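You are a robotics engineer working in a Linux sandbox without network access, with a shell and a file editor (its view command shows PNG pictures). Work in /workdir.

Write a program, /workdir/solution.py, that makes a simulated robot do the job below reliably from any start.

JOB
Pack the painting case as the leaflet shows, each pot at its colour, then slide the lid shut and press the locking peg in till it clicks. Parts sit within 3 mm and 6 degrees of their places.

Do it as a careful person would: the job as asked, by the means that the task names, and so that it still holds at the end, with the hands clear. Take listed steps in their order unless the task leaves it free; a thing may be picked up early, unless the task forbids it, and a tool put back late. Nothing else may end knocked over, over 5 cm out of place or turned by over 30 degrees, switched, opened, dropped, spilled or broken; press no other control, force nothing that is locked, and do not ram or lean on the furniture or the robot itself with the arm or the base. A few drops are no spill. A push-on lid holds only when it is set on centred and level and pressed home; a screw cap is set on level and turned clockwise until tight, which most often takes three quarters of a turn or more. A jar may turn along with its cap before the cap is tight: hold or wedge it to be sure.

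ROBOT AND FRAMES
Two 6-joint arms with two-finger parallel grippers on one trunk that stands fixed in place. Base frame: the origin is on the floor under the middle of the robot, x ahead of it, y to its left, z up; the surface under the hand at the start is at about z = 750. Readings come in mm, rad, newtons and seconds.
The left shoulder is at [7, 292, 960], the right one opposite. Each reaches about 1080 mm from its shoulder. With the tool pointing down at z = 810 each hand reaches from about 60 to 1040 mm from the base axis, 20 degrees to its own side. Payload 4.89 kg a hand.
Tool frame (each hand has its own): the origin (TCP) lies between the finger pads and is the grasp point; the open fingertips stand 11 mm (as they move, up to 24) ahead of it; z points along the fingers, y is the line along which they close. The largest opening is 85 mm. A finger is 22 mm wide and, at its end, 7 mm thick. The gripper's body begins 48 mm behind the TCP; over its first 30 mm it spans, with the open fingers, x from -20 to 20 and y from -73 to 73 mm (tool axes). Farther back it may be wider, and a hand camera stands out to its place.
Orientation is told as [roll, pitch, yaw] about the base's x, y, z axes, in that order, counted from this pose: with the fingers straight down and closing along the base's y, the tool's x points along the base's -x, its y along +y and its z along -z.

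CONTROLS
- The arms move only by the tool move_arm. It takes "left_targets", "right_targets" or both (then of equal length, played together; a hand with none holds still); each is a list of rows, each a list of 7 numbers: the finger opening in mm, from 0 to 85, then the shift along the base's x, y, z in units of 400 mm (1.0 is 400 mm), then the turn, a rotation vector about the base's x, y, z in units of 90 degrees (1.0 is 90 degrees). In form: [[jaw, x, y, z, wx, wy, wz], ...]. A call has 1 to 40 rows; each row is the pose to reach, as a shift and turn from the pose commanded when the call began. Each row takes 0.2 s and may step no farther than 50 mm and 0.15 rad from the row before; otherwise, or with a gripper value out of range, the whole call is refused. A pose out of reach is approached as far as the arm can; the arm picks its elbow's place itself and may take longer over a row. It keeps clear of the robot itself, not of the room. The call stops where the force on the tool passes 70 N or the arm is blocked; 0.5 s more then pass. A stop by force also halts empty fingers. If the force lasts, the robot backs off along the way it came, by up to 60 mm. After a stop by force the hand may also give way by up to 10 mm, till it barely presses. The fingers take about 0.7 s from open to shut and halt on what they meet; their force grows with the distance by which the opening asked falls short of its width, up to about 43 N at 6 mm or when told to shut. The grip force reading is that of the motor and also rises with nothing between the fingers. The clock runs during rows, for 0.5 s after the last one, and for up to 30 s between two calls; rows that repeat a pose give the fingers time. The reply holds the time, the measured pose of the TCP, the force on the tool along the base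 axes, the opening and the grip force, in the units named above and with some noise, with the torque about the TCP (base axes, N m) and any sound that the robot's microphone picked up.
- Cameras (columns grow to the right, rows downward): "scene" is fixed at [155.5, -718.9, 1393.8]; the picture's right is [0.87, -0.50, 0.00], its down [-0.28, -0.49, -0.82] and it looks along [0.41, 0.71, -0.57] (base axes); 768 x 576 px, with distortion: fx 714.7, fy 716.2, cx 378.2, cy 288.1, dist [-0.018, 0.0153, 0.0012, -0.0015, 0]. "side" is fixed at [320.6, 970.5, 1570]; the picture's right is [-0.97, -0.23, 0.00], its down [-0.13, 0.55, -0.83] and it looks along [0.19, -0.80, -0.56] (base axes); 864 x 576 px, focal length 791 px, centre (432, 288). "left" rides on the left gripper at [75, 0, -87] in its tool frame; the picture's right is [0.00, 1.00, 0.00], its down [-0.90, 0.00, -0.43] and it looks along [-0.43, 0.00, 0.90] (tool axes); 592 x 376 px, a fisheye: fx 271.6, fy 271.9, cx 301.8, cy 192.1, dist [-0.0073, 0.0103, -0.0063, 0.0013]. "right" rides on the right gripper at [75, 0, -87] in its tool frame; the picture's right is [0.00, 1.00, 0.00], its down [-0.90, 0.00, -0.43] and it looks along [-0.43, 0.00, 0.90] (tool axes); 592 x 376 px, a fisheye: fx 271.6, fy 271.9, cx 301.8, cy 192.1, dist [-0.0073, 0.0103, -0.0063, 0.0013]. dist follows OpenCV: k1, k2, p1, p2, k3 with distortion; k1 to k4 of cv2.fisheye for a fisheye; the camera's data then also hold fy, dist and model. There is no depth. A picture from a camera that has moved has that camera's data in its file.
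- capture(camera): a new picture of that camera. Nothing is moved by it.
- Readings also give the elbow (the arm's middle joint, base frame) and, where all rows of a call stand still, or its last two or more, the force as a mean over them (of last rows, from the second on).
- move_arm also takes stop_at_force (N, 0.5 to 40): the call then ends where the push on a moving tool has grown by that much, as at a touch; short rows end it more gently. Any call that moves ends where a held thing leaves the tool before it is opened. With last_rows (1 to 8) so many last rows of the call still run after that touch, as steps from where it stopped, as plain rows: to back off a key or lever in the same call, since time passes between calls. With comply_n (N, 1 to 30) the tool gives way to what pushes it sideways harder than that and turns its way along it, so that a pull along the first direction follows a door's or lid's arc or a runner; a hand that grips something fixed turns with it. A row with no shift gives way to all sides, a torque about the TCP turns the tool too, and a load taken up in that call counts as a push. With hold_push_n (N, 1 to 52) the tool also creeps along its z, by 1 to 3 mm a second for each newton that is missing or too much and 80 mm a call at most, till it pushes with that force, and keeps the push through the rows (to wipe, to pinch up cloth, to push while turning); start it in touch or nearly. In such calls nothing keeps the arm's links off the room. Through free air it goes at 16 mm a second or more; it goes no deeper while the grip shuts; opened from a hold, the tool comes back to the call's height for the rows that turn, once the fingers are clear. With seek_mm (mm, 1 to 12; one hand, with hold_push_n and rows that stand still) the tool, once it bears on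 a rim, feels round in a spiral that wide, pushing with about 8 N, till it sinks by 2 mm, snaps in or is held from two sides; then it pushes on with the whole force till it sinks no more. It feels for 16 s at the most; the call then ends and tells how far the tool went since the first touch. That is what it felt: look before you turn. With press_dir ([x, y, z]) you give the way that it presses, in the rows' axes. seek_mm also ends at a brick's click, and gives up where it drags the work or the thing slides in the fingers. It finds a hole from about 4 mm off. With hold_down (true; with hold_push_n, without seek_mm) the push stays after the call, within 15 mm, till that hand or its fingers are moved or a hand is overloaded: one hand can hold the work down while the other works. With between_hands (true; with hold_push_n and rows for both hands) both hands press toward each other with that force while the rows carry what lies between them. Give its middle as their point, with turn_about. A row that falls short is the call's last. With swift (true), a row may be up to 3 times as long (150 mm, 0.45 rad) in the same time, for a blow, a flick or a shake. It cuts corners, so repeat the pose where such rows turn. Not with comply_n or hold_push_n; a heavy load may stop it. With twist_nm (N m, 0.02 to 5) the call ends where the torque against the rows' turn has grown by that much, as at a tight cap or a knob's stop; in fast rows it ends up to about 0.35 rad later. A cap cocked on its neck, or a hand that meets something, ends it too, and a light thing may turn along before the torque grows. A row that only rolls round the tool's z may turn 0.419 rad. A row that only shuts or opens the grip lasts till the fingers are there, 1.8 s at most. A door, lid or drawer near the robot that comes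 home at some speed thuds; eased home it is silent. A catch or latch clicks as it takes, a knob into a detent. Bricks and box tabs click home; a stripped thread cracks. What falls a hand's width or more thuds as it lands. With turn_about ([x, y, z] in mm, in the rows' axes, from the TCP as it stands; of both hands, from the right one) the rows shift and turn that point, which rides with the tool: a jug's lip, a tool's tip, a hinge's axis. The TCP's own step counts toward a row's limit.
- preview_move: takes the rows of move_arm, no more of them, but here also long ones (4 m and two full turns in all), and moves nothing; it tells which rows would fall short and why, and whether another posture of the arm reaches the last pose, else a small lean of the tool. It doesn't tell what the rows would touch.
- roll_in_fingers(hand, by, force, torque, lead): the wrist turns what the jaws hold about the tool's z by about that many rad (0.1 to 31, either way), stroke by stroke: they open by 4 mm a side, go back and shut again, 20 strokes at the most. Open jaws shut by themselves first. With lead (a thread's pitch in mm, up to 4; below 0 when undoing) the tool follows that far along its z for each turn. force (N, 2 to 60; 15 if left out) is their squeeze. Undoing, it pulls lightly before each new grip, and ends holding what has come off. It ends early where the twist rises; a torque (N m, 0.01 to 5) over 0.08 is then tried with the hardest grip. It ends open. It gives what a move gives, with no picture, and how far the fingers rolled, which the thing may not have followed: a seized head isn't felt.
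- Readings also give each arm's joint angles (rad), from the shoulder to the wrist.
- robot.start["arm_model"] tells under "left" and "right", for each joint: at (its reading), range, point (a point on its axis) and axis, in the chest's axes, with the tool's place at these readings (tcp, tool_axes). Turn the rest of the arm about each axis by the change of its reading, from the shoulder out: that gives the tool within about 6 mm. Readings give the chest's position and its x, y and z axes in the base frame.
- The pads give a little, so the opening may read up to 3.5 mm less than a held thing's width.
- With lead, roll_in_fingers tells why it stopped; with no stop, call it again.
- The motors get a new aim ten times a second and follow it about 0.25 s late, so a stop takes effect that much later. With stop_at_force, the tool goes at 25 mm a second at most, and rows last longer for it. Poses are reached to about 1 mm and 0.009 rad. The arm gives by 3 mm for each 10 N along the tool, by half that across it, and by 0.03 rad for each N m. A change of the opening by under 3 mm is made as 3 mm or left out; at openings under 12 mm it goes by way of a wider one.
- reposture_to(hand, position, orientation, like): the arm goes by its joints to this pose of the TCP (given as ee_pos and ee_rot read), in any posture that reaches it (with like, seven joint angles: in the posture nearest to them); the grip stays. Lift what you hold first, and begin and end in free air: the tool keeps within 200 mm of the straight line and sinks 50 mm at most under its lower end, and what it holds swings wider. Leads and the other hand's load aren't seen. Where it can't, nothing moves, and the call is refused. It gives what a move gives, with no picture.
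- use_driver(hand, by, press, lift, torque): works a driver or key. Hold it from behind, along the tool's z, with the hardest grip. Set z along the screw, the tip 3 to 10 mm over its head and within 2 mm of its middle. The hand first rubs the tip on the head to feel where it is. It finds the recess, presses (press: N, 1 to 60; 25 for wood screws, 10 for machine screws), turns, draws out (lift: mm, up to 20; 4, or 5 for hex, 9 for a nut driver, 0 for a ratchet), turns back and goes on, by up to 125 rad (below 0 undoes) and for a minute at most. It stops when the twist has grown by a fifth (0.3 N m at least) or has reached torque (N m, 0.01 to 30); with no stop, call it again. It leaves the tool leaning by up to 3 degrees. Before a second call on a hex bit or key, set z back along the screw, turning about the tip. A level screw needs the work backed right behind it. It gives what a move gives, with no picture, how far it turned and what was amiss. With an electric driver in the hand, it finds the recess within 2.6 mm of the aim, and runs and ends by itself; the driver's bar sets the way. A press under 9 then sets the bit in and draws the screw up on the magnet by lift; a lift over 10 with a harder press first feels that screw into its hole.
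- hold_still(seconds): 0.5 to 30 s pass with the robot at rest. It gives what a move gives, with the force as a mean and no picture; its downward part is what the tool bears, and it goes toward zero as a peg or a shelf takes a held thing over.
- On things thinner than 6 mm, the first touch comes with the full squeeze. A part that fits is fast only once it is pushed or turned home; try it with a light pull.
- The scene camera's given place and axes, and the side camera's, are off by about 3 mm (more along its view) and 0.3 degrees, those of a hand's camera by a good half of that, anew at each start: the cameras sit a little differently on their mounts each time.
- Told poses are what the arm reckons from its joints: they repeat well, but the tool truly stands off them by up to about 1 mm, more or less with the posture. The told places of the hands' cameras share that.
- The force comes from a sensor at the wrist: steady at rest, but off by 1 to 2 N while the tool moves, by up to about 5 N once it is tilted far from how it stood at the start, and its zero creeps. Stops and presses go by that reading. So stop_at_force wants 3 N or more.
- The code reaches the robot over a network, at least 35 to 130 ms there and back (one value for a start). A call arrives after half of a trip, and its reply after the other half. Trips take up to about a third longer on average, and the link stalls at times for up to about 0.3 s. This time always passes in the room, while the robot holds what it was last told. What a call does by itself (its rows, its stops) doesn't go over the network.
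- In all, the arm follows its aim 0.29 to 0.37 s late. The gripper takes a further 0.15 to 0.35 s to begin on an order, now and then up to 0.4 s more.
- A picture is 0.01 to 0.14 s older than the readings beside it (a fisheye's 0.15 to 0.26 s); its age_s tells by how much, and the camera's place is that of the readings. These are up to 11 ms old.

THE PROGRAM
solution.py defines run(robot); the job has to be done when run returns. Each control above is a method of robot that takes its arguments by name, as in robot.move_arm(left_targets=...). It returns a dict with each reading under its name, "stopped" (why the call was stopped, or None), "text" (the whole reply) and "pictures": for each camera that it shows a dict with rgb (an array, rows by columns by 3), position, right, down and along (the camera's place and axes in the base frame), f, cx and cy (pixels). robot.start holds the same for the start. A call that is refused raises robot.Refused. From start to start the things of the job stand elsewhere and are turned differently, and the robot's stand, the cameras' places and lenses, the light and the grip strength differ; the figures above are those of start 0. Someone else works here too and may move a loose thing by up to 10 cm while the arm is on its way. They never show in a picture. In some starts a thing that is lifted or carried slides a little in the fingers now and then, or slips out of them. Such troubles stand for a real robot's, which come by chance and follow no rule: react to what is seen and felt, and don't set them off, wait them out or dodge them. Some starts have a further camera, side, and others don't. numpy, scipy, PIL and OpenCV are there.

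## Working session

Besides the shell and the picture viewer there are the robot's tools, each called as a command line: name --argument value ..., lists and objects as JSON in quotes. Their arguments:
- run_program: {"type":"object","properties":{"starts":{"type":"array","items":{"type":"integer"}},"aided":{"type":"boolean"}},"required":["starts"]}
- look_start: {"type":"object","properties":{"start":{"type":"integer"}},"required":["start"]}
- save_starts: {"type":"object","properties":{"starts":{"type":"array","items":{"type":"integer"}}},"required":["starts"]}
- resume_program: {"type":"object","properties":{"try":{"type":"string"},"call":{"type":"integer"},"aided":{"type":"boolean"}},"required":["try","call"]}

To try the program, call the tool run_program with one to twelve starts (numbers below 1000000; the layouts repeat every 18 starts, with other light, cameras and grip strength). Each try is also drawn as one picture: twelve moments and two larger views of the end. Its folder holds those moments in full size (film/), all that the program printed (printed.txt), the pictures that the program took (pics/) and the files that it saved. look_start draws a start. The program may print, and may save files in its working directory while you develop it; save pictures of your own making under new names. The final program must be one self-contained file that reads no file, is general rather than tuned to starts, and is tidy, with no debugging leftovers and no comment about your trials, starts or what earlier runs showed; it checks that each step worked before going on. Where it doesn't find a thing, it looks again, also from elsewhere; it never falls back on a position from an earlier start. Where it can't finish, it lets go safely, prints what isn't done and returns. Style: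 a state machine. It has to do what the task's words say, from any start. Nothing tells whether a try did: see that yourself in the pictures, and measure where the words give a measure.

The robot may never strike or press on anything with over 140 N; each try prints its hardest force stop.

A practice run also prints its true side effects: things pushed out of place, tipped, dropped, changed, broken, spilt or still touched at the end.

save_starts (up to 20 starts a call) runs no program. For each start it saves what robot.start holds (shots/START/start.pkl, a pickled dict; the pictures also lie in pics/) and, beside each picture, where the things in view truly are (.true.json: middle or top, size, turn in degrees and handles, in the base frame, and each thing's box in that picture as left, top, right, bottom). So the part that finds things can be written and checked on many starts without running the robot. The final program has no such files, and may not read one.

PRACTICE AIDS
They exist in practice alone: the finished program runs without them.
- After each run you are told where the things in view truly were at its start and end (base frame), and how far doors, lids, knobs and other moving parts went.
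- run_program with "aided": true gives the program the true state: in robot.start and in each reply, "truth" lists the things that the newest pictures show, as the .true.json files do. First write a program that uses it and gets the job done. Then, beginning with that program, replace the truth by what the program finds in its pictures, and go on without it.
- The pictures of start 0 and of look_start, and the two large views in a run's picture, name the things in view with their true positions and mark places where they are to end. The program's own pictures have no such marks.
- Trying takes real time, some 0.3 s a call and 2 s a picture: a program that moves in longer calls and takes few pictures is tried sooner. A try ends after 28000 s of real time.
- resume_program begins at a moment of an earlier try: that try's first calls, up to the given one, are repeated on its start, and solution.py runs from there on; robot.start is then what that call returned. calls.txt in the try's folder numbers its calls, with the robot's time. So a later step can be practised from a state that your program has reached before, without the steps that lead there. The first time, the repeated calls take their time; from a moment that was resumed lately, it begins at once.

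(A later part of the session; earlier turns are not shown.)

```bash
cd /workdir && cat src/i_job.py
```

```text
# ---------------------------------------------------------------------------------------------
# The job. Each state is a method that returns the next state.
# ---------------------------------------------------------------------------------------------

MOST_SETBACKS = 8
SLIDE = 6                   # by how much a part may sink in the fingers on its way
SEATED = 2.5                # a part that stops higher than this above its seat is in doubt
HEAVIEST_PART = 2.4         # less than the case weighs
BOARD_GRID = box(np.arange(-205, 120, 8), np.arange(-365, 380, 8), [0])
OVERVIEWS = [(x, y, 1060) for y in (40, 300, -220) for x in (600, 480, 700)]
STATIONS = [(-75, 220), (-75, -240), (-75, 0), (-170, -240), (-170, 220), (-170, 0),
            (30, -260), (30, 240), (-75, -400), (-75, 400)]
CASE_STATIONS = [(20, 40), (-50, -50), (40, 170)]


class GiveUp(Exception):
    """The job can't be finished."""


class Job:
    def __init__(self, robot):
        self.robot = robot
        self.readings = dict(robot.start)
        self.left, self.right = (Arm(robot, side, self.readings) for side in ('left', 'right'))
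        self.arm = self.left
        self.overviews = itertools.chain(
            (arm.view(robot.start['pictures'][arm.side]) for arm in (self.left, self.right)),
            map(self.overview, OVERVIEWS))
        self.case = None
        self.parts = []
        self.part = None
        self.sightings = {tint: [] for tint in TINTS}   # the loose parts' poses as last seen
        self.mirages = {tint: [] for tint in TINTS}     # sightings that a closer look disproved
        self.bare = np.zeros(len(BOARD_GRID), bool)     # where the board was seen to be free
        self.whereabouts = None  # the pose of the part in work, as last seen
        self.grip = None        # the tool pose from which to grip it
        self.failed_grips = []
        self.tare = 0           # what the hand bears without it
        self.held = None        # its pose in the tool's axes
        self.misses = 0         # how often it failed to go in since it was gripped
        self.review_due = False  # whether the packed parts are to be looked over

    def run(self):
        state = self.find_case
        while state:
            try:
                state = state()
            except (Setback, self.robot.Refused) as setback:
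                print(f'{self.part.name if self.part else "case"}: {setback}')
                state = self.recover
            except GiveUp as reason:
                print(f'Stopping: {reason}')
                state = self.finish

    # What is known about the room ------------------------------------------------------------

    def at(self, x, y, z, yaw=0):
        """An upright tool pose in the case's axes."""
        return self.case @ upright_tool((x, y, z), yaw)

    @property
    def lid(self):
        return next(part for part in self.parts if part.kind is LID)

    def in_grooves(self, frame):
        """Whether the part in work is the lid, and caught under the rails in this pose."""
        x, y, z = carry(inverse(self.case @ self.lid.place), frame[:3, 3])
        return self.part.kind is LID and abs(x) < 6 and -215 < y < 10 and abs(z) < 9

    def packed_solids(self, apart_from=None):
        return [(part.kind.whole, self.case @ part.place) for part in self.parts
                if part.packed and part is not apart_from]

    def loose_solids(self, apart_from=None):
        kinds = {part.tint: part.kind for part in self.parts}
        return [(kinds[tint].whole, frame) for tint, frames in self.sightings.items()
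                for frame in frames if not (apart_from is not None and tint == self.part.tint
                                            and norm(frame[:3, 3] - apart_from[:3, 3]) < 15)]

    def surroundings(self, apart_from=None):
        return [(CASE, self.case), *self.packed_solids(), *self.loose_solids(apart_from)]

    def over_case(self, point, margin=0):
        x, y, _ = carry(inverse(self.case), point)
        return abs(x) < 66 + margin and abs(y) < 124 + margin

    def ground_under(self, point):
        """The height of the case's floor, the board or the table at a point."""
        if self.over_case(point):
            return self.case[2, 3] + CASE_FLOOR
        x, y, _ = carry(inverse(self.case), point)
        on_board = abs(x + 45) < 170 and abs(y - 4) < 380
        return self.case[2, 3] - (0 if on_board else BOARD_THICKNESS)

    def floor_under(self, point):
        """The height of what a thing at this point would rest on."""
        if self.over_case(point):
            return self.case[2, 3] + (43 if self.lid.packed else 15)
        return self.ground_under(point)

    def within_bounds(self, point):
        x, y, _ = carry(inverse(self.case), point)
        return -340 < x < 200 and abs(y) < 540

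    def shares(self, view, tint):
        """Where the picture has a tint, apart from known things that have much the same."""
        known = [(view.hand, view.tool, 2)]
        known += [(part.kind.whole, self.case @ part.place, 2) for part in self.parts
                  if part.packed and part.kind is not LID and tint in (part.tint, 'brass')]
        if self.lid.packed:
            known = [known[0], (LID.marks, self.case @ self.lid.place, 2)]
        known += [(RING, self.case @ part.place, 2) for part in self.parts
                  if part.kind is POT and not part.packed and tint in (part.tint, 'brass')]
        if tint in ('brown', 'brass'):
            known += [(WALLS, self.case, 2)]
            known += [(part.kind.whole, frame, 4) for part in self.parts
                      if part.tint not in (tint, 'brass') for frame in self.sightings[part.tint]]
        unknown = ~np.any([view.mask(*thing) for thing in known], axis=0)
        return cv2.GaussianBlur(view.tint(tint) * unknown, (0, 0), 1.0)

    def starts(self, view, kind, shares, pixels, limit=STEEP):
        """The most promising poses for a patch of colour, if it has a fitting size and place."""
        spots = view.on_plane(pixels, self.case[2, 3] + 10)
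        middle, size = spots.mean(0), norm(np.ptp(spots, axis=0)) / kind.length
        if not (self.within_bounds(middle) and view.faces(middle, limit) and 0.25 < size < 3):
            return []
        may_lean = (kind is not LID and self.over_case(middle, kind.length / 2)
                    and any(part.setbacks for part in self.parts))
        ranked = sorted(guesses(view, kind, shares, pixels, self.floor_under(middle), may_lean),
                        key=lambda guess: -guess[0])
        return [frame for merit, frame in ranked[:6] if merit > max(0.2, 0.7 * ranked[0][0])]

    def find_all(self, view, kind, tint, screens):
        """The parts of one kind and tint that a picture shows, the likeliest first."""
        shares, found = self.shares(view, tint), []
        for pixels in itertools.islice(blobs(shares), 10):
            while len(pixels) >= 30:
                starts = self.starts(view, kind, shares, pixels)
                frame, quality = best_fit([view], kind, tint, starts[:4], screens, strict=True)
                if quality <= GOOD_FIT:
                    break
                found.append((quality, frame))
                explained = view.mask(kind.whole, frame)
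                shares[explained] = 0
                rest = pixels[~explained[pixels[:, 1], pixels[:, 0]]]
                pixels = rest if len(rest) < 0.8 * len(pixels) else []
        return [frame for _, frame in sorted(found, key=lambda pair: -pair[0])]

    def chart(self, view, screens=()):
        """Notes where a picture shows the board to be bare, and where not."""
        board = carry(self.case, BOARD_GRID)
        seen = view.sees(board, [(CASE, self.case), *screens]) & view.faces(board, 50)
        if seen.any():
            self.bare[seen] = sample(view.tint('grey'), view.project(board[seen])) > 0.5

    def scan(self, view):
        """Updates the sightings of all loose parts from a picture."""
        self.chart(view)
        screens = [(CASE, self.case), *self.packed_solids()]
        loose = [part for part in self.parts if not part.packed]
        loose.sort(key=lambda part: (part.kind is PEG, part.kind is RIB))
        for tint, kind in {part.tint: part.kind for part in loose}.items():
            found = [frame for frame in self.find_all(view, kind, tint, screens)
                     if all(norm(frame[:2, 3] - old[:2, 3]) > 15 for old in self.mirages[tint])]
            unseen = [frame for frame in self.sightings[tint]
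                      if all(norm(frame[:2, 3] - new[:2, 3]) > 20 for new in found)
                      and not (view.faces(frame[:3, 3]) and
                               view.sees(carry(frame, kind.whole.edges[::7]), screens, 15).all())]
            self.sightings[tint] = (found + unseen)[:sum(part.tint == tint for part in loose)]

    def sight_case(self, view, screens=()):
        """Follows the case, which has play on its board. Tells whether it was seen."""
        if self.lid.packed:
            return self.sight_lid(view, screens)
        case, share = fit_case(view, self.case, [*self.packed_solids(), *screens])
        if share > CASE_SEEN:
            self.case = case
        return share > CASE_SEEN

    def sight_lid(self, view, screens=()):
        """Follows the shut case by its lid."""
        lid, quality = fit_part([view], LID, self.lid.tint, self.case @ self.lid.place,
                                (4, 4, 0.02, 0.01, 0.01, 2), [(WALLS, self.case), *screens])
        if quality > GOOD_FIT:
            self.case = lid @ inverse(self.lid.place)
        return quality > GOOD_FIT

    # Moving about ----------------------------------------------------------------------------

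    def other(self, arm):
        return self.right if arm is self.left else self.left

    def ceiling(self):
        """The height over which nothing stands."""
        return 8 + max(carry(frame, solid.corners)[:, 2].max() for solid, frame in
                       [(CASE, self.case), *self.packed_solids(), *self.loose_solids()])

    def load(self):
        """Where the held part may reach, in the tool's axes: it may slide, or even swing down."""
        corners = carry(self.held, self.part.kind.whole.corners) + SLIDE * Z
        if self.grip.purpose == 'move':
            return np.vstack([corners, norm(corners).max() * Z])
        return corners

    def lifted(self, tool, opening, load=None):
        """The tool pose raised, if need be, till the hand and its load clear everything."""
        points = hand_solid(opening).corners
        if load is not None:
            points = np.vstack([points, load])
        return shifted(tool, max(0, self.ceiling() - carry(tool, points)[:, 2].min()) * Z)

    def travel(self, arm, goal, opening=None, rest=3):
        """Up, across and down to a goal, with whatever the hand holds."""
        laden = arm.gripped_width is not None
        load = self.load() if laden else None
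        start, end = (self.lifted(tool, min(arm.width, 28), load) for tool in (arm.tool, goal))
        if start[2, 3] > arm.tool[2, 3] + 2:
            arm.reach(start, pace=12 if laden else 30)
        slow = laden and self.part.kind is LID
        arm.reach(end, goal, opening=opening, pace=25 if laden else 45,
                  twist=3.5 if slow else 8, rest=rest)

    def park(self, arm):
        spot = upright_tool(self.case[:3, 3] + (-60, 370 * arm.sign, 220), 0)
        if norm(spot[:3, 3] - arm.tool[:3, 3]) > 20:
            self.travel(arm, spot, WIDE_OPEN, rest=0)

    def work_at(self, point):
        """Takes the hand on the side of a point, and gets the other out of its way."""
        offset = point[1] - self.case[1, 3]
        if abs(offset) > 150:
            self.arm = self.left if offset > 0 else self.right
        self.park(self.other(self.arm))

    # States: getting to know the room --------------------------------------------------------

    def find_case(self):
        """Looks for the case in the first pictures, then from one overview after the other."""
        for view in self.overviews:
            case = spot_case(view)
            if case is not None:
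                self.case = case
                return self.calibrate
        raise GiveUp('the case was not found')

    def overview(self, position):
        arm = self.left if position[1] > 0 else self.right
        idle = self.other(arm)
        idle.move(upright_tool((550, 430 * idle.sign, 1060), 0))
        arm.move(upright_tool(position, 0), rest=3)
        return arm.look()

    def calibrate(self):
        """Each hand looks at the case from four sides, then over its half of the board."""
        for arm, station in ((self.right, STATIONS[1]), (self.left, STATIONS[0])):
            self.arm = arm
            self.park(self.other(arm))
            views = []
            for y, yaw, roll in ((-30, -90, 0), (0, 0, 22), (0, 0, -22), (50, 90, 0)):
                self.travel(arm, nudged(self.at(0, y, 105, yaw), [0, 0, 0, roll, 0, 0]), WIDE_OPEN)
                views.append(arm.look())
            case, share = calibrate(views, self.case)
            if share < CASE_SEEN:
                arm.mount.error = np.zeros(6)
                return self.find_case
            arm.mount.cast = board_cast(views[1], case)
            if arm is self.right:
                self.case, self.parts = case, leaflet_steps(well_colours(views[-1], case))
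            else:
                offset = self.case[:3, 3] - case[:3, 3]
                arm.mount.offset, arm.aim = arm.mount.offset + offset, shifted(arm.aim, offset)
            self.survey(station)
        return self.choose

    def survey(self, station):
        self.work_at(carry(self.case, (*station, 0)))
        self.travel(self.arm, self.at(*station, 215), WIDE_OPEN)
        self.scan(self.arm.look())

    def follow_case(self):
        """Looks from high above for a case that was not seen. Tells whether it has moved."""
        before, contents = self.case, [part for part in self.parts if part.packed]
        for station in CASE_STATIONS:
            self.travel(self.arm, self.at(*station, 215))
            view = self.arm.look()
            case = spot_case(view, before[2, 3], contents)
            if case is not None:
                self.case = case
            if case is not None or self.sight_case(view):
                return norm(difference(self.case, before)) > 3
        raise Setback('the case is not where it was')

    # States: one part after the other --------------------------------------------------------

    def choose(self):
        self.part = next((part for part in self.parts if not part.packed), None)
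        if self.part is None:
            return self.finish
        self.whereabouts, self.failed_grips = self.case @ self.part.place, []
        return self.review if self.review_due and not self.lid.packed else self.search

    def review(self):
        """Makes sure that all is still in its place: after trouble, and before the lid goes on."""
< truncated lines 304-435 >
...              arm.reach(step, pace=4, rest=2)
                if self.tare - arm.read('force')[2] > HEAVIEST_PART:
                    self.failed_grips.append(self.grip)
                    arm.move(self.grip.tool, pace=2.5, stop_at_force=10)
                    self.let_go()
                    raise Setback('it is caught in the case')
        return self.align if self.grip.purpose == 'pack' else self.set_down

    def seat(self, held):
        """The tool pose that holds the part in its place."""
        part = self.part
        goal, options = self.case @ part.place, []
        lean = turn(Y, -np.sign(part.place[0, 3]) * 9) if part.kind is CANDLE else np.eye(3)
        for yaw in part.yaws:
            wanted = self.case @ pose(rotation=lean) @ upright_tool((0, 0, 0), yaw)
            tool = equivalent(part.kind, goal, wanted @ held) @ inverse(held)
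            options.append((norm(difference(tool, wanted)[3:]), tool))
        return min(options, key=lambda option: option[0])[1]

    def height_above_seat(self):
        return self.arm.tool[2, 3] - self.seat(self.held)[2, 3]

    def inspect(self):
        """Looks how the part sits in the fingers, and gives the picture."""
        part, view = self.part, self.arm.look()

        def fit(pitch, spread, reaches):
            pivot = pose((0, 0, 15), turn(Y, pitch)) @ pose((0, 0, -15))
            return fit_part([view], part.kind, part.tint, view.tool @ pivot @ self.held, spread,
                            reaches=reaches, axes=view.tool[:3, :3])

        frame, steady = fit(0, (0.1, 0.5, 0.05, 0.03, 0.05, 0.2), (3,))
        slid, quality = max((fit(pitch, (0.5, 0.5, 6, 0.1, 5, 0.3), (16, 8, 4))
                             for pitch in ((0,) if steady > 0.7 else (0, -12, 12, -24, 24))),
                            key=lambda result: result[1])
        if quality < 0.62:
            slid, quality = max((slid, quality), fit(0, (4, 0.5, 6, 0.1, 5, 0.3), (16, 8, 4)),
                                key=lambda result: result[1])
        before, after = (view.project(carry(equivalent(part.kind, option, frame),
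                                            part.kind.whole.corners)) for option in (frame, slid))
        if part.kind is LID or (quality > steady + 0.08 and norm(after - before).max() > 2.5):
            frame = slid
        if max(quality, steady) > 0.4:
            self.held = inverse(view.tool) @ frame
        return view

    def align(self):
        """Sees the held part and the case in one picture."""
        arm, part = self.arm, self.part
        spot = shifted(self.seat(self.held), self.case[:3, :2] @ part.handling.inspect)
        self.travel(arm, self.lifted(spot, arm.width, self.load()))
        view = self.inspect()
        if part.kind is LID:
            return self.enter_lid
        seen = self.sight_case(view, [(part.kind.whole, view.tool @ self.held)])
        if not seen and self.follow_case():
            return self.align
        return self.enter_rib if part.kind is RIB else self.insert

    def enter_rib(self):
        """Brings the rib in between the rails. The two ribs lean on opposite sides."""
        arm, part = self.arm, self.part
        side = (-1) ** (self.parts.index(part) + self.misses)
        frame = equivalent(RIB, self.case @ part.place, self.seat(self.held) @ self.held)
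        across, along = side * self.case[:3, 0], side * self.case[:3, 1]
        tools = [nudged(frame, np.r_[shift * across + height * Z, tilt * along])
                 @ inverse(self.held) for shift, height, tilt in RIB_ENTRY]
        self.travel(arm, tools[0], rest=0)
        arm.move(*tools[1:], shifted(tools[-1], -25 * Z), pace=2.5,
                 stop_at_force=part.handling.push)
        return self.release if self.height_above_seat() < part.handling.caught else self.withdraw

    def insert(self):
        """Lowers the part by feel; where it lands beside its seat, tries a little aside."""
        arm, part = self.arm, self.part
        seat, entry = self.seat(self.held), part.handling.depth + 4
        self.travel(arm, shifted(seat, entry * Z), rest=0)
        for shift in [(0, 0), *part.handling.search]:
            goal = shifted(seat, self.case[:3, :2] @ shift)
            if any(shift):
                arm.move(shifted(arm.aim, 2 * Z), shifted(goal, entry * Z), pace=2, rest=1)
            arm.move(shifted(goal, -4 * Z), pace=2.5, stop_at_force=part.handling.push)
            height = self.height_above_seat()
            if height < part.handling.caught:
                return self.press_peg if part.kind is PEG else self.release
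            entry = height + 2
        return self.withdraw

    def withdraw(self):
        self.misses += 1
        self.arm.reach(shifted(self.arm.aim, 25 * Z), pace=8)
        if self.misses > 3:
            raise Setback('it did not go into its place')
        return self.align

    def lid_tool(self, gap, lift=0, dip=0):
        """The tool pose that holds the lid a gap short of shut, lifted and its nose dipped."""
        lid = shifted(self.part.place, (0, -gap, lift))
        pivot = pose(carry(lid, self.part.handling.tip))
        dipped = nudged(pivot, [0, 0, 0, -dip, 0, 0]) @ inverse(pivot) @ lid
        return self.case @ dipped @ inverse(self.held)

    def lid_gap(self):
        return -(inverse(self.case @ self.part.place) @ self.arm.tool @ self.held)[1, 3]

    def enter_lid(self):
        """The side walls centre the lid's nose; dipped onto the grooves' floors, it slips in."""
        arm, lift = self.arm, LID_LIFTS[self.misses]
        arm.reach(self.lid_tool(LID_RUN, 14), self.lid_tool(LID_RUN, 7), pace=8)
        stuck = arm.move(self.lid_tool(LID_RUN, lift), self.lid_tool(218, lift),
                         self.lid_tool(210, lift, 1.8), self.lid_tool(185, lift, 1.8),
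                         pace=3, twist=0.5, stop_at_force=7)
        return self.draw_lid if stuck else self.slide_lid

    def slide_lid(self):
        """Slides the lid on till it stops."""
        for gap in (120, 50, -7):
            if gap < self.lid_gap() and self.arm.move(self.lid_tool(gap), pace=5, stop_at_force=5):
                break
        if self.lid_gap() > 4:
            return self.draw_lid
        # The hand gives way after a stop and takes the lid along, so it leans on once more.
        self.arm.move(shifted(self.arm.aim, 3.5 * self.case[:3, 1]), pace=1, rest=2)
        return self.release

    def draw_lid(self):
        """Draws a lid that has jammed back out of its grooves."""
        self.arm.move(self.lid_tool(LID_RUN, 1), pace=5, stop_at_force=12)
        if self.lid_gap() < LID_RUN - 10:
            raise Setback('it is stuck in its grooves')
        return self.withdraw

    def press(self, depth):
        """Presses straight down, and tells whether that ended with the click of a catch."""
        self.arm.move(shifted(self.arm.aim, -depth * Z), pace=1.5, stop_at_force=26)
        return any(sound in self.readings['text'] for sound in ('snap', 'click'))

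    def press_peg(self):
        clicked = self.press(17)
        self.let_go()
        return self.check if clicked else self.tamp_peg

    def tamp_peg(self):
        """Presses a peg that has not clicked yet with the tips of the shut fingers."""
        arm = self.arm
        head = self.at(*carry(self.part.place, (0, 0, 16 + finger_reach(0))), self.part.yaws[0])
        self.travel(arm, shifted(head, 17 * Z), opening=0)
        home = self.press(28) or abs(arm.tool[2, 3] - head[2, 3]) < 1.5
        arm.reach(shifted(arm.aim, 30 * Z), pace=10)
        if not home:
            raise Setback('it did not click')
        return self.check

    def let_go(self):
        """Opens the fingers a little and draws the hand back."""
        arm = self.arm
        self.whereabouts = arm.tool @ self.held
        arm.gripped_width = None
        arm.move(opening=max(13, arm.width + 8))
        arm.reach(arm.aim @ pose((0, 0, -35)), pace=15)

    def release(self):
        """Lets go. A part that has stopped short of its seat is then measured from two sides."""
        part, height = self.part, self.height_above_seat()
        self.let_go()
        if part.kind is LID or height < SEATED:
            return self.check
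        part.setbacks += 1
        self.sightings[part.tint].insert(0, self.whereabouts)
        return self.search

    def in_place(self, part, frame):
        distance, angle = deviation(part.kind, frame, self.case @ part.place)
        return distance < 2.4 and angle < 4.5

    def looks_packed(self, view, part):
        screens = [(CASE, self.case), *self.packed_solids(apart_from=part)]
        frame, quality = fit_part([view], part.kind, part.tint, self.case @ part.place,
                                  (3, 3, 0.3, 0.3, 0.3, 2), screens, (5, 3))
        if part.kind is BRUSH and reversal([view], frame) > 0.33:
            return False
        return quality > GOOD_FIT and self.in_place(part, frame)

    def check(self):
        arm, part = self.arm, self.part
        x, y, _ = part.place[:3, 3]
        self.travel(arm, self.at(x * 0.5, -60 if part.kind is LID else y + 15, 100, part.yaws[0]),
                    WIDE_OPEN)
        view = arm.look()
        if part.kind is LID:
            in_place = self.sight_lid(view)
        else:
            seen = self.sight_case(view, [(part.kind.whole, self.case @ part.place)])
            if not seen and self.follow_case():
                return self.check
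            in_place = self.looks_packed(view, part)
        if not in_place:
            self.sightings[part.tint].insert(0, self.whereabouts)
            raise Setback('it does not sit in its place')
        return self.note_packed

    def note_packed(self):
        self.part.packed = True
        self.review_due |= self.part.kind is BRUSH
        self.sightings[self.part.tint] = [frame for frame in self.sightings[self.part.tint]
                                          if norm(frame[:3, 3] - self.whereabouts[:3, 3]) > 15]
        return self.choose

    # States: trouble and the end -------------------------------------------------------------

    def cornered(self):
        """Whether the part lies so near to a side wall of the case that no grip has room."""
        point = self.whereabouts[:3, 3]
        return (self.over_case(point) and abs(carry(inverse(self.case), point)[0]) > 22
                and self.grip.room < 0.7 + 0.7 * len(self.failed_grips))

    def drag(self):
        """Draws the part towards the middle of the case, under the tips of the shut fingers."""
        arm = self.arm
        x, y, z = carry(inverse(self.case), self.whereabouts[:3, 3])
        centre = self.at(np.clip(x, -46, 46), np.clip(y, -97, 105), z + finger_reach(0))
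        inward = -np.sign(x) * self.case[:3, 0]
        self.travel(arm, self.lifted(centre, 0), opening=0, rest=0)
        arm.move(centre, pace=2.5, stop_at_force=4)
        arm.move(shifted(arm.aim, -1.2 * Z), rest=2)
        arm.move(shifted(arm.aim, 34 * inward), pace=2.5, stop_at_force=8)
        self.whereabouts = shifted(self.whereabouts, 22 * inward)
        self.sightings[self.part.tint][0] = self.whereabouts
        self.part.setbacks += 1
        self.failed_grips = []
        return self.search

    def free_spot(self, tool):
        """A shift along the board that puts the held part and the hand on bare board."""
        taken = KDTree(carry(self.case, BOARD_GRID[~self.bare])[:, :2])
        points = carry(tool, np.vstack([hand_solid(self.arm.width + 8).edges[::3],
                                        carry(self.held, self.part.kind.whole.edges[::3])]))
        low = points[points[:, 2] < self.case[2, 3] + 55, :2]
        side = self.arm.sign * np.arange(150, 331, 15)
        spots = carry(self.case, box(np.arange(-150, 61, 15), side, [0]))
        middle = spots.mean(0)
        return max(spots, key=lambda spot: min(taken.query(low + spot[:2])[0].min(), 30)
                   - norm(spot - middle) / 30) * (1, 1, 0)

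    def set_down(self):
        """Stands or lays the held part on the board, so that it can be gripped anew."""
        arm, part = self.arm, self.part
        self.park(self.other(arm))
        self.travel(arm, self.lifted(self.at(-80, 230 * arm.sign, 100), arm.width, self.load()))
        view = arm.look() if self.grip.purpose == 'move' else self.inspect()
        self.chart(view, [(part.kind.whole, view.tool @ self.held)])
        tools = [upright_tool((0, 0, 0), arm.sign * yaw) for yaw in (100, 10)]
        tools = [pose(rotation=shortest_turn(tool[:3, :3] @ self.grip.top, Z)) @ tool
                 for tool in tools]
        tool = tools[int((tools[0] @ self.held)[0, 2] > 0.7)]
        corners = carry(tool @ self.held, part.kind.whole.corners)
        tool = shifted(tool, (*-corners.mean(0)[:2], self.case[2, 3] - corners[:, 2].min()))
        part.setbacks += 0.5
        self.lower(shifted(tool, self.free_spot(tool)))
        return self.search

    def put_back(self):
        """Returns the held part to where it was taken from."""
        self.lower(equivalent(self.part.kind, self.whereabouts, self.grip.tool @ self.held)
                   @ inverse(self.held))
        return self.choose

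    def lower(self, tool):
        self.travel(self.arm, self.lifted(tool, self.arm.width, self.load()), rest=0)
        self.arm.move(shifted(tool, -5 * Z), pace=2.5, stop_at_force=4)
        self.let_go()
        self.sightings[self.part.tint].insert(0, self.whereabouts)

    def recover(self):
        """Frees the hand and looks where the part has got to."""
        arm, part = self.arm, self.part
        if part is None:
            return self.find_case
        part.setbacks += 1
        self.review_due = True
        if part.setbacks > MOST_SETBACKS + 3:
            raise GiveUp('the hand cannot move as it should')
        if arm.gripped_width is not None:
            if not self.in_grooves(arm.tool @ self.held):
                return self.put_back
            self.let_go()
            self.sightings[part.tint] = [self.whereabouts]
            return self.search
        if arm.opening == 0:
            self.whereabouts = pose(arm.tool[:3, 3])
            arm.move(opening=max(20, arm.width + 8))
        x, y, _ = carry(inverse(self.case), self.whereabouts[:3, 3])
        self.survey((np.clip(x, -170, 30), np.clip(y, -400, 400)))
        return self.search

    def finish(self):
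        for arm in (self.arm, self.other(self.arm)):
            arm.gripped_width = None
            with contextlib.suppress(Setback, self.robot.Refused):
                arm.move(opening=min(WIDE_OPEN, arm.width + 8))
                if self.case is not None:
                    self.park(arm)
        missing = [part.name for part in self.parts if not part.packed]
        print(f'Not in place: {", ".join(missing)}' if missing or not self.parts
              else 'The case is packed, shut and locked.')


def run(robot):
    Job(robot).run()
```

```bash
cd /workdir && sed -n 298,440p src/i_job.py
```

```text
            return self.finish
        self.whereabouts, self.failed_grips = self.case @ self.part.place, []
        return self.review if self.review_due and not self.lid.packed else self.search

    def review(self):
        """Makes sure that all is still in its place: after trouble, and before the lid goes on."""
        self.work_at(self.case[:3, 3])
        self.travel(self.arm, self.at(0, 30, 140, 90), WIDE_OPEN)
        view = self.arm.look()
        if not self.sight_case(view) and self.follow_case():
            return self.review
        packed = [part for part in self.parts if part.packed]
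        covered = any(part.kind is CANDLE for part in packed)
        for part in packed:
            if not (part.kind is RIB and covered or self.looks_packed(view, part)):
                part.packed = False
                self.sightings[part.tint].append(self.case @ part.place)
        self.review_due = False
        return self.choose

    def search(self):
        """Looks round till all loose parts of this sort are sighted, and goes by the nearest."""
        part, last = self.part, self.whereabouts[:3, 3]
        count = sum(other.tint == part.tint and not other.packed for other in self.parts)
        if part.setbacks > MOST_SETBACKS:
            raise GiveUp(f'the {part.name} could not be put in its place')
        x, y, _ = carry(inverse(self.case), last)
        for station in sorted(STATIONS, key=lambda station: norm(np.subtract(station, (x, y)))):
            if len(self.sightings[part.tint]) < count:
                self.survey(station)
        if not self.sightings[part.tint]:
            if not self.mirages[part.tint]:
                raise GiveUp(f'the {part.name} was not found')
            self.mirages[part.tint].clear()
            return self.search
        self.sightings[part.tint].sort(key=lambda frame: norm(frame[:3, 3] - last))
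        self.whereabouts = self.sightings[part.tint][0]
        return self.locate

    def plan_grip(self):
        """The grip with the most room for the fingers, less what it costs in turns and detours."""
        part, frame = self.part, self.whereabouts
        obstacles = [(FITTINGS, self.case), *self.packed_solids(), *self.loose_solids(frame)]

        def cost(grip):
            total = grip.cost + abs(lean_and_yaw(grip.tool)[3] - part.yaws[0]) / 900
            if grip.purpose == 'pack':
                seat = self.seat(inverse(grip.tool) @ frame)
                total += abs(lean_and_yaw(seat)[3] - part.yaws[0]) / 200
            total += 2.2 * sum(grip.resembles(failed) for failed in self.failed_grips)
            return total - 0.6 * (self.grip is not None and grip.resembles(self.grip))

        best, merit = None, -np.inf
        for family in (proper_grips, makeshift_grips):
            if family is makeshift_grips and (part.kind is LID or merit > AMPLE_ROOM - MOVE_COST):
                break
            grips = [grip for grip in family(part, frame) if self.arm.can_turn_to(grip.tool)]
            for price, grip in sorted(zip(map(cost, grips), grips), key=lambda pair: pair[0]):
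                if grip.play - price > merit:
                    room = grip.room = clearance(grip, obstacles)
                    best, merit = max((best, merit), (grip, min(room, 3 * room - 5) - price),
                                      key=lambda pair: pair[1])
        if best is None:
            self.sightings[part.tint] = self.sightings[part.tint][1:]
            raise Setback('it lies so that it cannot be gripped')
        lowest = carry(best.tool, hand_solid(best.width).corners)[:, 2].min()
        best.tool = shifted(best.tool, max(0, self.ground_under(frame[:3, 3]) + 0.5 - lowest) * Z)
        return best

    def locate(self):
        """Looks at the part from aside and from right above its grip."""
        self.work_at(self.whereabouts[:3, 3])
        arm, views, self.grip = self.arm, [], None
        while True:
            self.grip = self.plan_grip()
            opening = self.grip.opening
            hover = self.lifted(self.grip.approach, opening)
            if len(views) > 1 and norm(difference(hover, arm.tool)) < 16:
                return self.grasp
            if not views:
                inward = np.sign(hover[:3, 1] @ (self.case[:3, 3] - hover[:3, 3]) + 1e-6)
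                hover, opening = shifted(hover, 55 * inward * hover[:3, 1] + 35 * Z), WIDE_OPEN
            self.travel(arm, hover, opening)
            if len(views) > 3:
                return self.grasp
            views.append(arm.look())
            self.measure(views)

    def measure(self, views):
        """Finds the part near where it was last seen, in all views at once."""
        part, last = self.part, self.whereabouts
        starts = [last] if part.kind is LID else [last, last @ pose(rotation=UPSIDE_DOWN)]
        for view in views[-2:]:
            shares, pixel = self.shares(view, part.tint), view.project(last[:3, 3])
            patches = sorted(blobs(shares), key=lambda pixels: norm(pixels - pixel).min())
            for pixels in patches[:1]:
                starts += self.starts(view, part.kind, shares, pixels, limit=65)
        screens = self.surroundings(last)
        frame, quality = best_fit(views, part.kind, part.tint, starts, screens)
        others = [seen for seen in self.sightings[part.tint]
                  if min(norm(seen[:3, 3] - near[:3, 3]) for near in (last, frame)) > 15]
        if quality < GOOD_FIT:
            self.sightings[part.tint] = others
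            self.mirages[part.tint].append(last)
            raise Setback('it is not where it was last seen')
        self.whereabouts, self.sightings[part.tint] = frame, [frame, *others]

    def grasp(self):
        arm, part, grip = self.arm, self.part, self.grip
        if part.kind is not LID and self.in_place(part, self.whereabouts):
            return self.tamp_peg if part.kind is PEG else self.note_packed
        if self.cornered():
            return self.drag
        self.tare = arm.read('force')[2]
        arm.move(grip.approach, grip.tool, opening=grip.opening, pace=5, stop_at_force=5)
        blocked = norm(arm.tool[:3, 3] - grip.tool[:3, 3]) > 2.5
        if grip.purpose == 'move' or not blocked:
            arm.move(opening=0)
        if arm.opening or not grip.holds(arm.width):
            self.failed_grips.append(grip)
            arm.move(opening=grip.opening)
            arm.move(grip.approach, pace=15)
            raise Setback('the fingers met something on their way down' if blocked
                          else 'the fingers did not close on it')
        arm.gripped_width, self.misses = arm.width, 0
        self.held = inverse(arm.tool) @ self.whereabouts
        if grip.purpose != 'move':
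            self.held = squared(part.kind, self.held)
        self.sightings[part.tint] = self.sightings[part.tint][1:]
        return self.slide_lid if self.in_grooves(self.whereabouts) else self.lift

    def lift(self):
        """A part that lay in the case is raised bit by bit, to feel that the case stays behind."""
        arm = self.arm
        if self.part.kind is not LID and self.over_case(self.whereabouts[:3, 3]):
            top = self.lifted(arm.aim, arm.width, self.load())
            for step in path(arm.aim, top, 12, 1):
                arm.reach(step, pace=4, rest=2)
                if self.tare - arm.read('force')[2] > HEAVIEST_PART:
                    self.failed_grips.append(self.grip)
                    arm.move(self.grip.tool, pace=2.5, stop_at_force=10)
                    self.let_go()
                    raise Setback('it is caught in the case')
```

```bash
cd /workdir && cat src/a_geometry.py src/b_kit.py; cat debug_tail.py drop.py rev.py once.py
```

```text
"""Packs the painting case, slides its lid shut and presses the locking peg in.

Lengths are in mm, angles in degrees, forces in N; poses are 4 x 4 matrices in the base frame.
"""
import contextlib
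import functools
import itertools
from dataclasses import dataclass

import cv2
import numpy as np
from scipy.spatial import ConvexHull, KDTree
from scipy.spatial.transform import Rotation

# ---------------------------------------------------------------------------------------------
# Geometry
# ---------------------------------------------------------------------------------------------

X, Y, Z = np.eye(3)


def turn(axis, degrees):
    return Rotation.from_rotvec(np.radians(degrees) * np.asarray(axis, float)).as_matrix()


def pose(position=(0, 0, 0), rotation=np.eye(3)):
    result = np.eye(4)
    result[:3, :3], result[:3, 3] = rotation, position
    return result


def inverse(frame):
    return pose(-frame[:3, :3].T @ frame[:3, 3], frame[:3, :3].T)


def carry(frame, points):
    return np.asarray(points, float) @ frame[:3, :3].T + frame[:3, 3]


def shifted(frame, shift):
    return pose(frame[:3, 3] + shift, frame[:3, :3])


def nudged(frame, step):
    """The frame shifted by step[:3] and turned about its own origin by step[3:]."""
    return pose(frame[:3, 3] + step[:3], turn(step[3:], 1) @ frame[:3, :3])


def difference(frame, origin):
    """The step that nudges origin onto frame."""
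    rotation = Rotation.from_matrix(frame[:3, :3] @ origin[:3, :3].T)
    return np.r_[frame[:3, 3] - origin[:3, 3], np.degrees(rotation.as_rotvec())]


def norm(vectors):
    return np.linalg.norm(vectors, axis=-1)


def unit(vectors):
    return vectors / np.maximum(norm(vectors), 1e-9)[..., None]


def angle_between(a, b):
    return np.degrees(np.arctan2(norm(np.cross(a, b)), np.dot(a, b)))


def shortest_turn(start, goal):
    axis = np.cross(start, goal)
    if norm(axis) < 1e-6:
        axis = np.cross(start, X if abs(start[0]) < 0.9 else Y)
    return turn(unit(axis), angle_between(start, goal))


def heading(vector):
    return np.degrees(np.arctan2(vector[1], vector[0]))


def circle(radius, z, count=28, centre=(0, 0)):
    angles = np.linspace(0, 2 * np.pi, count, endpoint=False)
    return np.c_[centre[0] + radius * np.cos(angles), centre[1] + radius * np.sin(angles),
                 np.full(count, z)]


def box(xs, ys, zs):
    return np.array(list(itertools.product(xs, ys, zs)), float)


def prism(corners, zs):
    return np.array([(x, y, z) for x, y in corners for z in zs], float)


def lathe(*rings):
    """A convex body of revolution from (radius, z) pairs."""
    return np.vstack([circle(radius, z) for radius, z in rings])


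def mirrored(*pieces, axis=0):
    flip = np.where(np.arange(3) == axis, -1, 1)
    return [*pieces, *(piece * flip for piece in pieces)]


def along_line(start, end, spacing):
    count = max(1, round(norm(np.subtract(end, start)) / spacing))
    return start + np.outer((np.arange(count) + 0.5) / count, np.subtract(end, start))


class Solid:
    """A union of convex pieces, each given by its corner points."""

    def __init__(self, pieces, spacing=2.0):
        self.pieces = pieces
        self.corners = np.vstack(pieces)
        self.bounds = self.corners.min(0), self.corners.max(0)
        planes, samples = [], []
        for piece in pieces:
            hull = ConvexHull(piece)
            planes.append(np.unique(hull.equations.round(5), axis=0))
            for face, neighbours in enumerate(hull.neighbors):
                for corner, other in enumerate(neighbours):
                    first, second = hull.equations[[face, other], :3]
                    if other > face and first @ second < 0.9999:
                        start, end = piece[np.delete(hull.simplices[face], corner)]
                        samples += [(point, unit(end - start), first, second)
                                    for point in along_line(start, end, spacing)]
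        most = max(map(len, planes))
        self.planes = np.array([np.resize(piece, (most, 4)) for piece in planes], np.float32)
        self.edges, self.tangents, self.first, self.second = np.swapaxes(samples, 0, 1)

    def along_normals(self, vectors):
        """The components of vectors along the normal of each face of each piece."""
        return (vectors @ self.planes[..., :3].reshape(-1, 3).T).reshape(-1, *self.planes.shape[:2])

    def gap(self, frame, points, reach):
        """Rough least distance of points from the surface, up to reach; below zero inside."""
        local = carry(inverse(frame), points).astype(np.float32)
        local = local[(np.abs(local - np.clip(local, *self.bounds)) < reach).all(1)]
        return (self.along_normals(local) + self.planes[..., 3]).max(2).min(initial=reach)

    def blocks(self, frame, eye, points):
        """Which of the sight lines from eye to points pass through the solid."""
        start = carry(inverse(frame), eye).astype(np.float32)
        lines = carry(inverse(frame), points).astype(np.float32) - start
        height = self.planes[..., :3] @ start + self.planes[..., 3]
        rate = self.along_normals(lines) + 1e-9
        crossing = -height / rate
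        entry = np.where(rate < 0, crossing, 0).max(2)
        leave = np.where(rate > 0, crossing, 1).min(2)
        return (np.maximum(entry, 0) < np.minimum(leave, 1)).any(1)

    def outline(self, frame, eye):
        """Points of the outline as seen from eye and the outward directions, in own axes."""
        own_eye = carry(inverse(frame), eye)
        sight = self.edges - own_eye
        rim = (sight * self.first).sum(1) * (sight * self.second).sum(1) < 0
        points, sight = self.edges[rim], sight[rim]
        outward = unit(np.cross(self.tangents[rim], sight))
        outward *= np.sign((outward * (self.first + self.second)[rim]).sum(1))[:, None]
        free = ~self.blocks(np.eye(4), own_eye, points + 0.5 * outward + sight + 0.5 * outward)
        return points[free], outward[free]


# ---------------------------------------------------------------------------------------------
# The kit. Case axes: x across, y from the low front wall to the pots, z up from the underside.
# ---------------------------------------------------------------------------------------------

CASE_HEIGHT = 48
FRONT_WALL_HEIGHT = 39
TABLE_HEIGHT, BOARD_THICKNESS = 750, 9
PEG_HOLE = np.array([0, -117, FRONT_WALL_HEIGHT])
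WELLS = [(-24, 96), (24, 96), (-24, 62), (24, 62)]
RING_HEIGHT, RING_RADIUS = 13.2, 16.35
RIB_SLOTS = (-68, -2)
POT_COLOURS = ('red', 'green', 'blue', 'yellow')

WALLS = Solid([
    box((-66, 66), (-124, -110), (0, FRONT_WALL_HEIGHT)),
    box((-66, 66), (118, 124), (0, CASE_HEIGHT)),
    *mirrored(box((60, 66), (-124, 124), (0, FRONT_WALL_HEIGHT)),
              box((63, 66), (-124, 124), (0, 44)),
              prism([(66, -92), (63, -92), (60, -82), (60, 124), (66, 124)], (44, CASE_HEIGHT)),
              *(box((54, 60), (slot + side * 3.3, slot + side * 7.3), (0, 30))
                for slot in RIB_SLOTS for side in (-1, 1)))], spacing=6)
CASE_FLOOR = 5
FITTINGS = Solid([*WALLS.pieces, box((-60, 60), (42, 118), (0, 13))], spacing=6)
CASE = Solid([*FITTINGS.pieces, box((-66, 66), (-124, 124), (0, CASE_FLOOR))], spacing=6)
RING = Solid([lathe((RING_RADIUS + 1, RING_HEIGHT - 20.5), (RING_RADIUS + 1, RING_HEIGHT - 20))], 9)


@dataclass
class Kind:
    """A kind of part. Own axes: z up, or along a round part; the origin in its middle."""
    name: str
    body: Solid                 # what has the part's colour
    rests: list                 # (rotation, height of the origin) for each way it may rest
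    round: bool = False
    long_axis: np.ndarray = None
    plain: Solid = None         # pieces of another colour that stick out of the body
    marks: Solid = None         # pieces of another colour that are seen against the body

    def __post_init__(self):
        self.whole = Solid([piece for solid in (self.body, self.plain, self.marks) if solid
                            for piece in solid.pieces], spacing=4)
        self.length = np.ptp(self.whole.corners, axis=0).max()


LYING, UPSIDE_DOWN = turn(Y, 90), turn(X, 180)
RIB = Kind('rib', Solid([
    box((-59.5, 59.5), (-3, 3), (-13, -4)),
    box((-23.3, 23.3), (-3, 3), (-13, 3.5)),
    *mirrored(box((46.7, 59.5), (-3, 3), (-13, 13)), box((5.2, 23.3), (-3, 3), (-13, 13)))], 1.5),
    [(np.eye(3), 13), (UPSIDE_DOWN, 13), (turn(X, 90), 3)], long_axis=X)
POT = Kind('pot', Solid([lathe((12, -15.5), (13, -14.5), (13, 7.5)),
                         lathe((14, 7.5), (14, 14.7), (13.2, 15.5))]),
           [(np.eye(3), 15.5), (UPSIDE_DOWN, 15.5), (LYING, 13.5)], round=True,
           plain=Solid([lathe((13.2, 15.5), (13.2, 15.6))]))
CANDLE = Kind('candle', Solid([
    lathe((11, 66), (11, -30), (10.6, -34), (9.1, -40), (5.6, -48), (1.2, -55)),
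    lathe((1.2, -55), (1.2, -64.5))]), [(LYING, 15)], round=True, long_axis=Z)
BRUSH = Kind('brush', Solid([lathe((3.6, 69), (4.5, 68), (4.5, -35))]), [(LYING, 11)], round=True,
             long_axis=Z, plain=Solid([lathe((4.15, -35), (2.6, -53)),
                                       lathe((2.6, -53), (2.9, -57), (0.2, -69))]))
BRUSH_REVERSED = pose((0, 0, 34), UPSIDE_DOWN)     # leaves its handle where it is
LID = Kind('lid', Solid([prism([(62.5, -121), (62.5, 113), (58.5, 121), (-58.5, 121),
                                (-62.5, 113), (-62.5, -121)], (-2, 2))], spacing=4),
           [(turn(Z, -90), 8)], long_axis=Y,
           marks=Solid([box((-7, 7), (-72.5, -12.5), (2, 18)),
                        lathe((3.75, 2), (3.75, 2.1)) + (0, -114, 0)]))
PEG = Kind('peg', Solid([lathe((7, 0), (7.5, 0.5), (7.5, 14.2), (5.7, 16)),
                         lathe((2, -16), (3, -14), (3, 0))]),
           [(np.eye(3), 16), (UPSIDE_DOWN, 16), (LYING, 7.5)], round=True,
           plain=Solid([lathe((5.7, 16), (5.7, 16.1))]))

# Ranges of hue, saturation and brightness (the board's is 1), once the board is made grey.
TINTS = {'red': ((-14, 14), (0.48, 2), (0.25, 9)),
         'green': ((85, 170), (0.28, 2), (0.2, 9)),
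         'blue': ((195, 245), (0.25, 2), (0.2, 9)),
         'yellow': ((36, 66), (0.5, 2), (0.4, 9)),
         'brass': ((6, 66), (0.57, 2), (0.25, 9)),
         'glint': ((45, 190), (-1, 2), (1.4, 9)),
         'purple': ((255, 295), (0.22, 2), (0.2, 9)),
         'pink': ((-62, -2), (0.11, 0.5), (0.5, 9)),
         'brown': ((8, 28.5), (0.24, 2), (0.15, 1.45)),
         'grey': ((-999, 999), (-1, 0.17), (0.45, 1.3)),
         'white': ((-999, 999), (-1, 0.17), (1.38, 9))}


def finger_reach(opening):
    """How far the fingertips stand ahead of the TCP."""
    return np.sqrt(57.5 ** 2 - (opening / 2 - 5.7) ** 2) - 33


@functools.lru_cache(maxsize=64)
def hand_solid(opening):
    """The gripper in tool axes."""
    tip, side = finger_reach(opening), opening / 2
    pad = box((-11, 11), (side, side + 7.5), (tip - 38, tip))
    back = np.vstack([box((-8, 8), (side, side + 9), [tip - 4]),
                      box((-8, 8), (side, side + 15), (tip - 20, tip - 45))])
    links = np.vstack([box((-16, 16), (side + 1, side + 14), [tip - 38]),
                       box((-18, 18), (side, side + 31), [tip - 47]),
                       box((-19, 19), (min(side, 14), 66), [-76])])
    body = [box((-20, 20), (-40, 40), (-80, -62)), lathe((39, -85), (42, -180))]
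    return Solid([*mirrored(pad, back, links, axis=1), *body], spacing=5)




# ======================= development recorder (not part of the final program) =======================
import pickle as _pk, traceback as _tb, time as _time
np.set_printoptions(precision=2, suppress=True, linewidth=170)
_LOG = []
def _log(*a): _LOG.append(' '.join(str(x) for x in a))
class _Rec:
    def __init__(s, robot):
        s.r = robot; s.calls = []; s.start = robot.start; s.Refused = robot.Refused; s.job = None; s.truth = robot.start.get('truth')
    def __getattr__(s, name):
        f = getattr(s.r, name)
        def g(**kw):
            try: r = f(**kw)
            except s.Refused as e:
                s.calls.append((name, kw, str(e))); _log('   REFUSED', e); raise
            s.calls.append((name, kw, dict(r))); n = len(s.calls)
            if r.get('truth'): s.truth = r['truth']
            if name == 'capture':
                o = ''; job = s.job
                if r.get('truth') and job.part and (job.arm.gripped_width or job.state_name == 'locate'):
                    ts = [t for t in r['truth'] if t['name'].endswith(job.part.kind.name) and (job.part.kind is not POT or t['name'].startswith(job.part.tint))]
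                    if ts:
                        t = min(ts, key=lambda t: norm(np.array(t['centre']) - job.arm.tool[:3, 3]))
                        if job.arm.gripped_width: o = f"TRUEHELD {carry(inverse(job.arm.tool), t['centre'])} tilt {t['tilt']} est {job.held[:3, 3]}"
                        else: o = f"TRUE {carry(inverse(job.case), t['centre'])} yaw {t['yaw']} tilt {t['tilt']}"
                _log(f'  #{n} capture', kw['camera'], o)
            elif name == 'preview_move': _log(f'  #{n} preview', r['text'][:300])
            else:
                side = kw.get('hand') or ('left' if 'left_targets' in kw else 'right'); rows = kw.get(side + '_targets', [])
                c = s.job.case[:3, 3] if s.job.case is not None else 0
                extra = [l[:150] for l in r['text'].split('\n') if l and not l.startswith(('left_', 'right_', 'chest', 'clock', 'left joints', 'right joints', 'stopped'))]
                _log(f"  #{n} {r['clock']} {side[0]}{len(rows)} p{np.array(r[side+'_ee_pos'])-c} r{np.degrees(r[side+'_ee_rot'])} F{r[side+'_force']} T{r[side+'_torque']} w{r[side+'_width']}",
                     {k: v for k, v in kw.items() if 'targets' not in k} or '', (r['stopped'] or '')[:45], extra or '')
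            return r
        return g
def _rel(job, f):
    f = inverse(job.case) @ f; return f'{f[:3, 3]} z{f[:3, 2]} x{f[:3, 0]}'
def _instrument(job, rec):
    g = globals()
    def wrap(name, show):
        f = g.get('_o_' + name) or g[name]; g['_o_' + name] = f
        def w(*a, **k):
            r = f(*a, **k); show(r, *a, **k); return r
        g[name] = w
    def who(): return [f.name for f in _tb.extract_stack()[-6:-2]]
    def s_fit(r, views, kind, tint, guess, *a, **k):
        w = who()
        if 'best_fit' not in w:
            ax = k.get('axes', np.eye(3)); d = difference(r[0], guess); _log('    fit', tint, round(r[1], 2), ax.T @ d[:3], ax.T @ d[3:])
            if _KEEP: _FITS.append((len(rec.calls), w[-1], views, kind, tint, r[0], r[1]))
    def s_best(r, views, kind, tint, starts, screens, **k):
        if r[0] is not None:
            _log('    best', tint, len(views), len(starts), round(r[1], 2), _rel(job, r[0])); _KEEP and _FITS.append((len(rec.calls), who()[-1], list(views), kind, tint, r[0], r[1]))
    wrap('fit_part', s_fit); wrap('best_fit', s_best)
    wrap('fit_case', lambda r, v, guess, *a, **k: _log('    case', round(r[1], 2), difference(r[0], guess)[[0, 1, 2, 5]]) if 'calibrate' not in who() else None)
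    wrap('calibrate', lambda r, views, *a, **k: _log('    calib', round(r[1], 2), r[0][:3, 3], views[0].mount.error))
    for name in STATES:
        def mk(name, f):
            def w():
                o = ''; job.state_name = name
                if job.part and rec.truth and name in ('recover', 'note_packed'):
                    ts = [t for t in rec.truth if t['name'].endswith(job.part.kind.name) and (job.part.kind is not POT or t['name'].startswith(job.part.tint))]
                    if ts:
                        t = min(ts, key=lambda t: norm(np.array(t['centre']) - job.arm.tool[:3, 3])); o = f"truth {np.array(t['centre']) - job.case[:3, 3]} {t['yaw']} {t['tilt']}"
                _log('>', name, job.part.name if job.part else '', o); return f()
            return w
        if hasattr(job, name): setattr(job, name, mk(name, getattr(job, name)))
STATES = 'find_case calibrate choose search locate grasp align enter_rib withdraw set_down insert slide_lid enter_lid draw_lid tamp_peg put_back press_peg release check note_packed recover finish review lift drag'.split()
_FITS = []; _KEEP = False
def run(robot, save=True):
    globals()['_KEEP'] = not save; rec = _Rec(robot); job = rec.job = Job(rec); _instrument(job, rec); t = _time.process_time()
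    import builtins
    globals()['print'] = lambda *a: (_log('!!', *a), sum(l == _LOG[-1] for l in _LOG) > 2 or builtins.print(len(rec.calls), *a))
    try:
        if '_prepare' in globals(): _prepare(job)
        job.run()
    except Exception: _log(_tb.format_exc()); builtins.print(_tb.format_exc()[-900:])
    finally:
        if save:
            _pk.dump((dict(robot.start), rec.calls), open('rec.pkl', 'wb')); open('log.txt', 'w').write('\n'.join(_LOG) + '\n')
        builtins.print('calls', len(rec.calls), 'cpu', round(_time.process_time() - t))
    return job

DROP_P = dict(rib=.3, pot=.25, candle=.4, brush=.6, lid=.5, peg=.6)
def _prepare(job):
    rng = np.random.default_rng(int(np.asarray(job.robot.start['pictures']['left']['rgb'], int).sum()))
    done = set(); align = job.align
    def w():
        part, arm = job.part, job.arm
        if part not in done and (done.add(part) or rng.random() < DROP_P[part.kind.name]):
            load = job.load(); seat = job.seat(job.held)
            spot = shifted(seat, job.case[:3, :2] @ part.handling.inspect)
            a, b, c = (job.lifted(t, arm.width, load) for t in (arm.tool, spot, seat))
            legs = [[*path(arm.aim, a, 12, 8)], [*path(a, b, 25, 8)]]
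            if part.kind is not LID:
                legs += [[b] * 2, [*path(b, c, 25, 8)], [*path(c, shifted(seat, (part.handling.depth + 4 if part.kind is not RIB else 45) * Z), 10, 8)]]
            steps = sum(legs, []); k = int(rng.integers(1, len(steps)))
            n = len(legs[0]); arm.move(steps[min(k, n - 1)], pace=12)
            if k >= n: arm.move(*steps[n:k + 1], pace=26, twist=8.2)
            arm.gripped_width = None
            arm.move(steps[min(k + 2, len(steps) - 1)], opening=arm.width + 10, pace=25); arm.move(opening=0)
            _log('!! INJECTED', part.name, k, len(steps)); return job.recover
        return align()
    job.align = w

def _prepare(job):
    note = job.note_packed
    def w():
        job.review_due = job.parts.index(job.part) in (1, 3, 5, 6, 8); return note()
    job.note_packed = w

def _inject(job):
    choose = job.choose; part = job.part
    job.choose = lambda: None if part.packed else choose()
```

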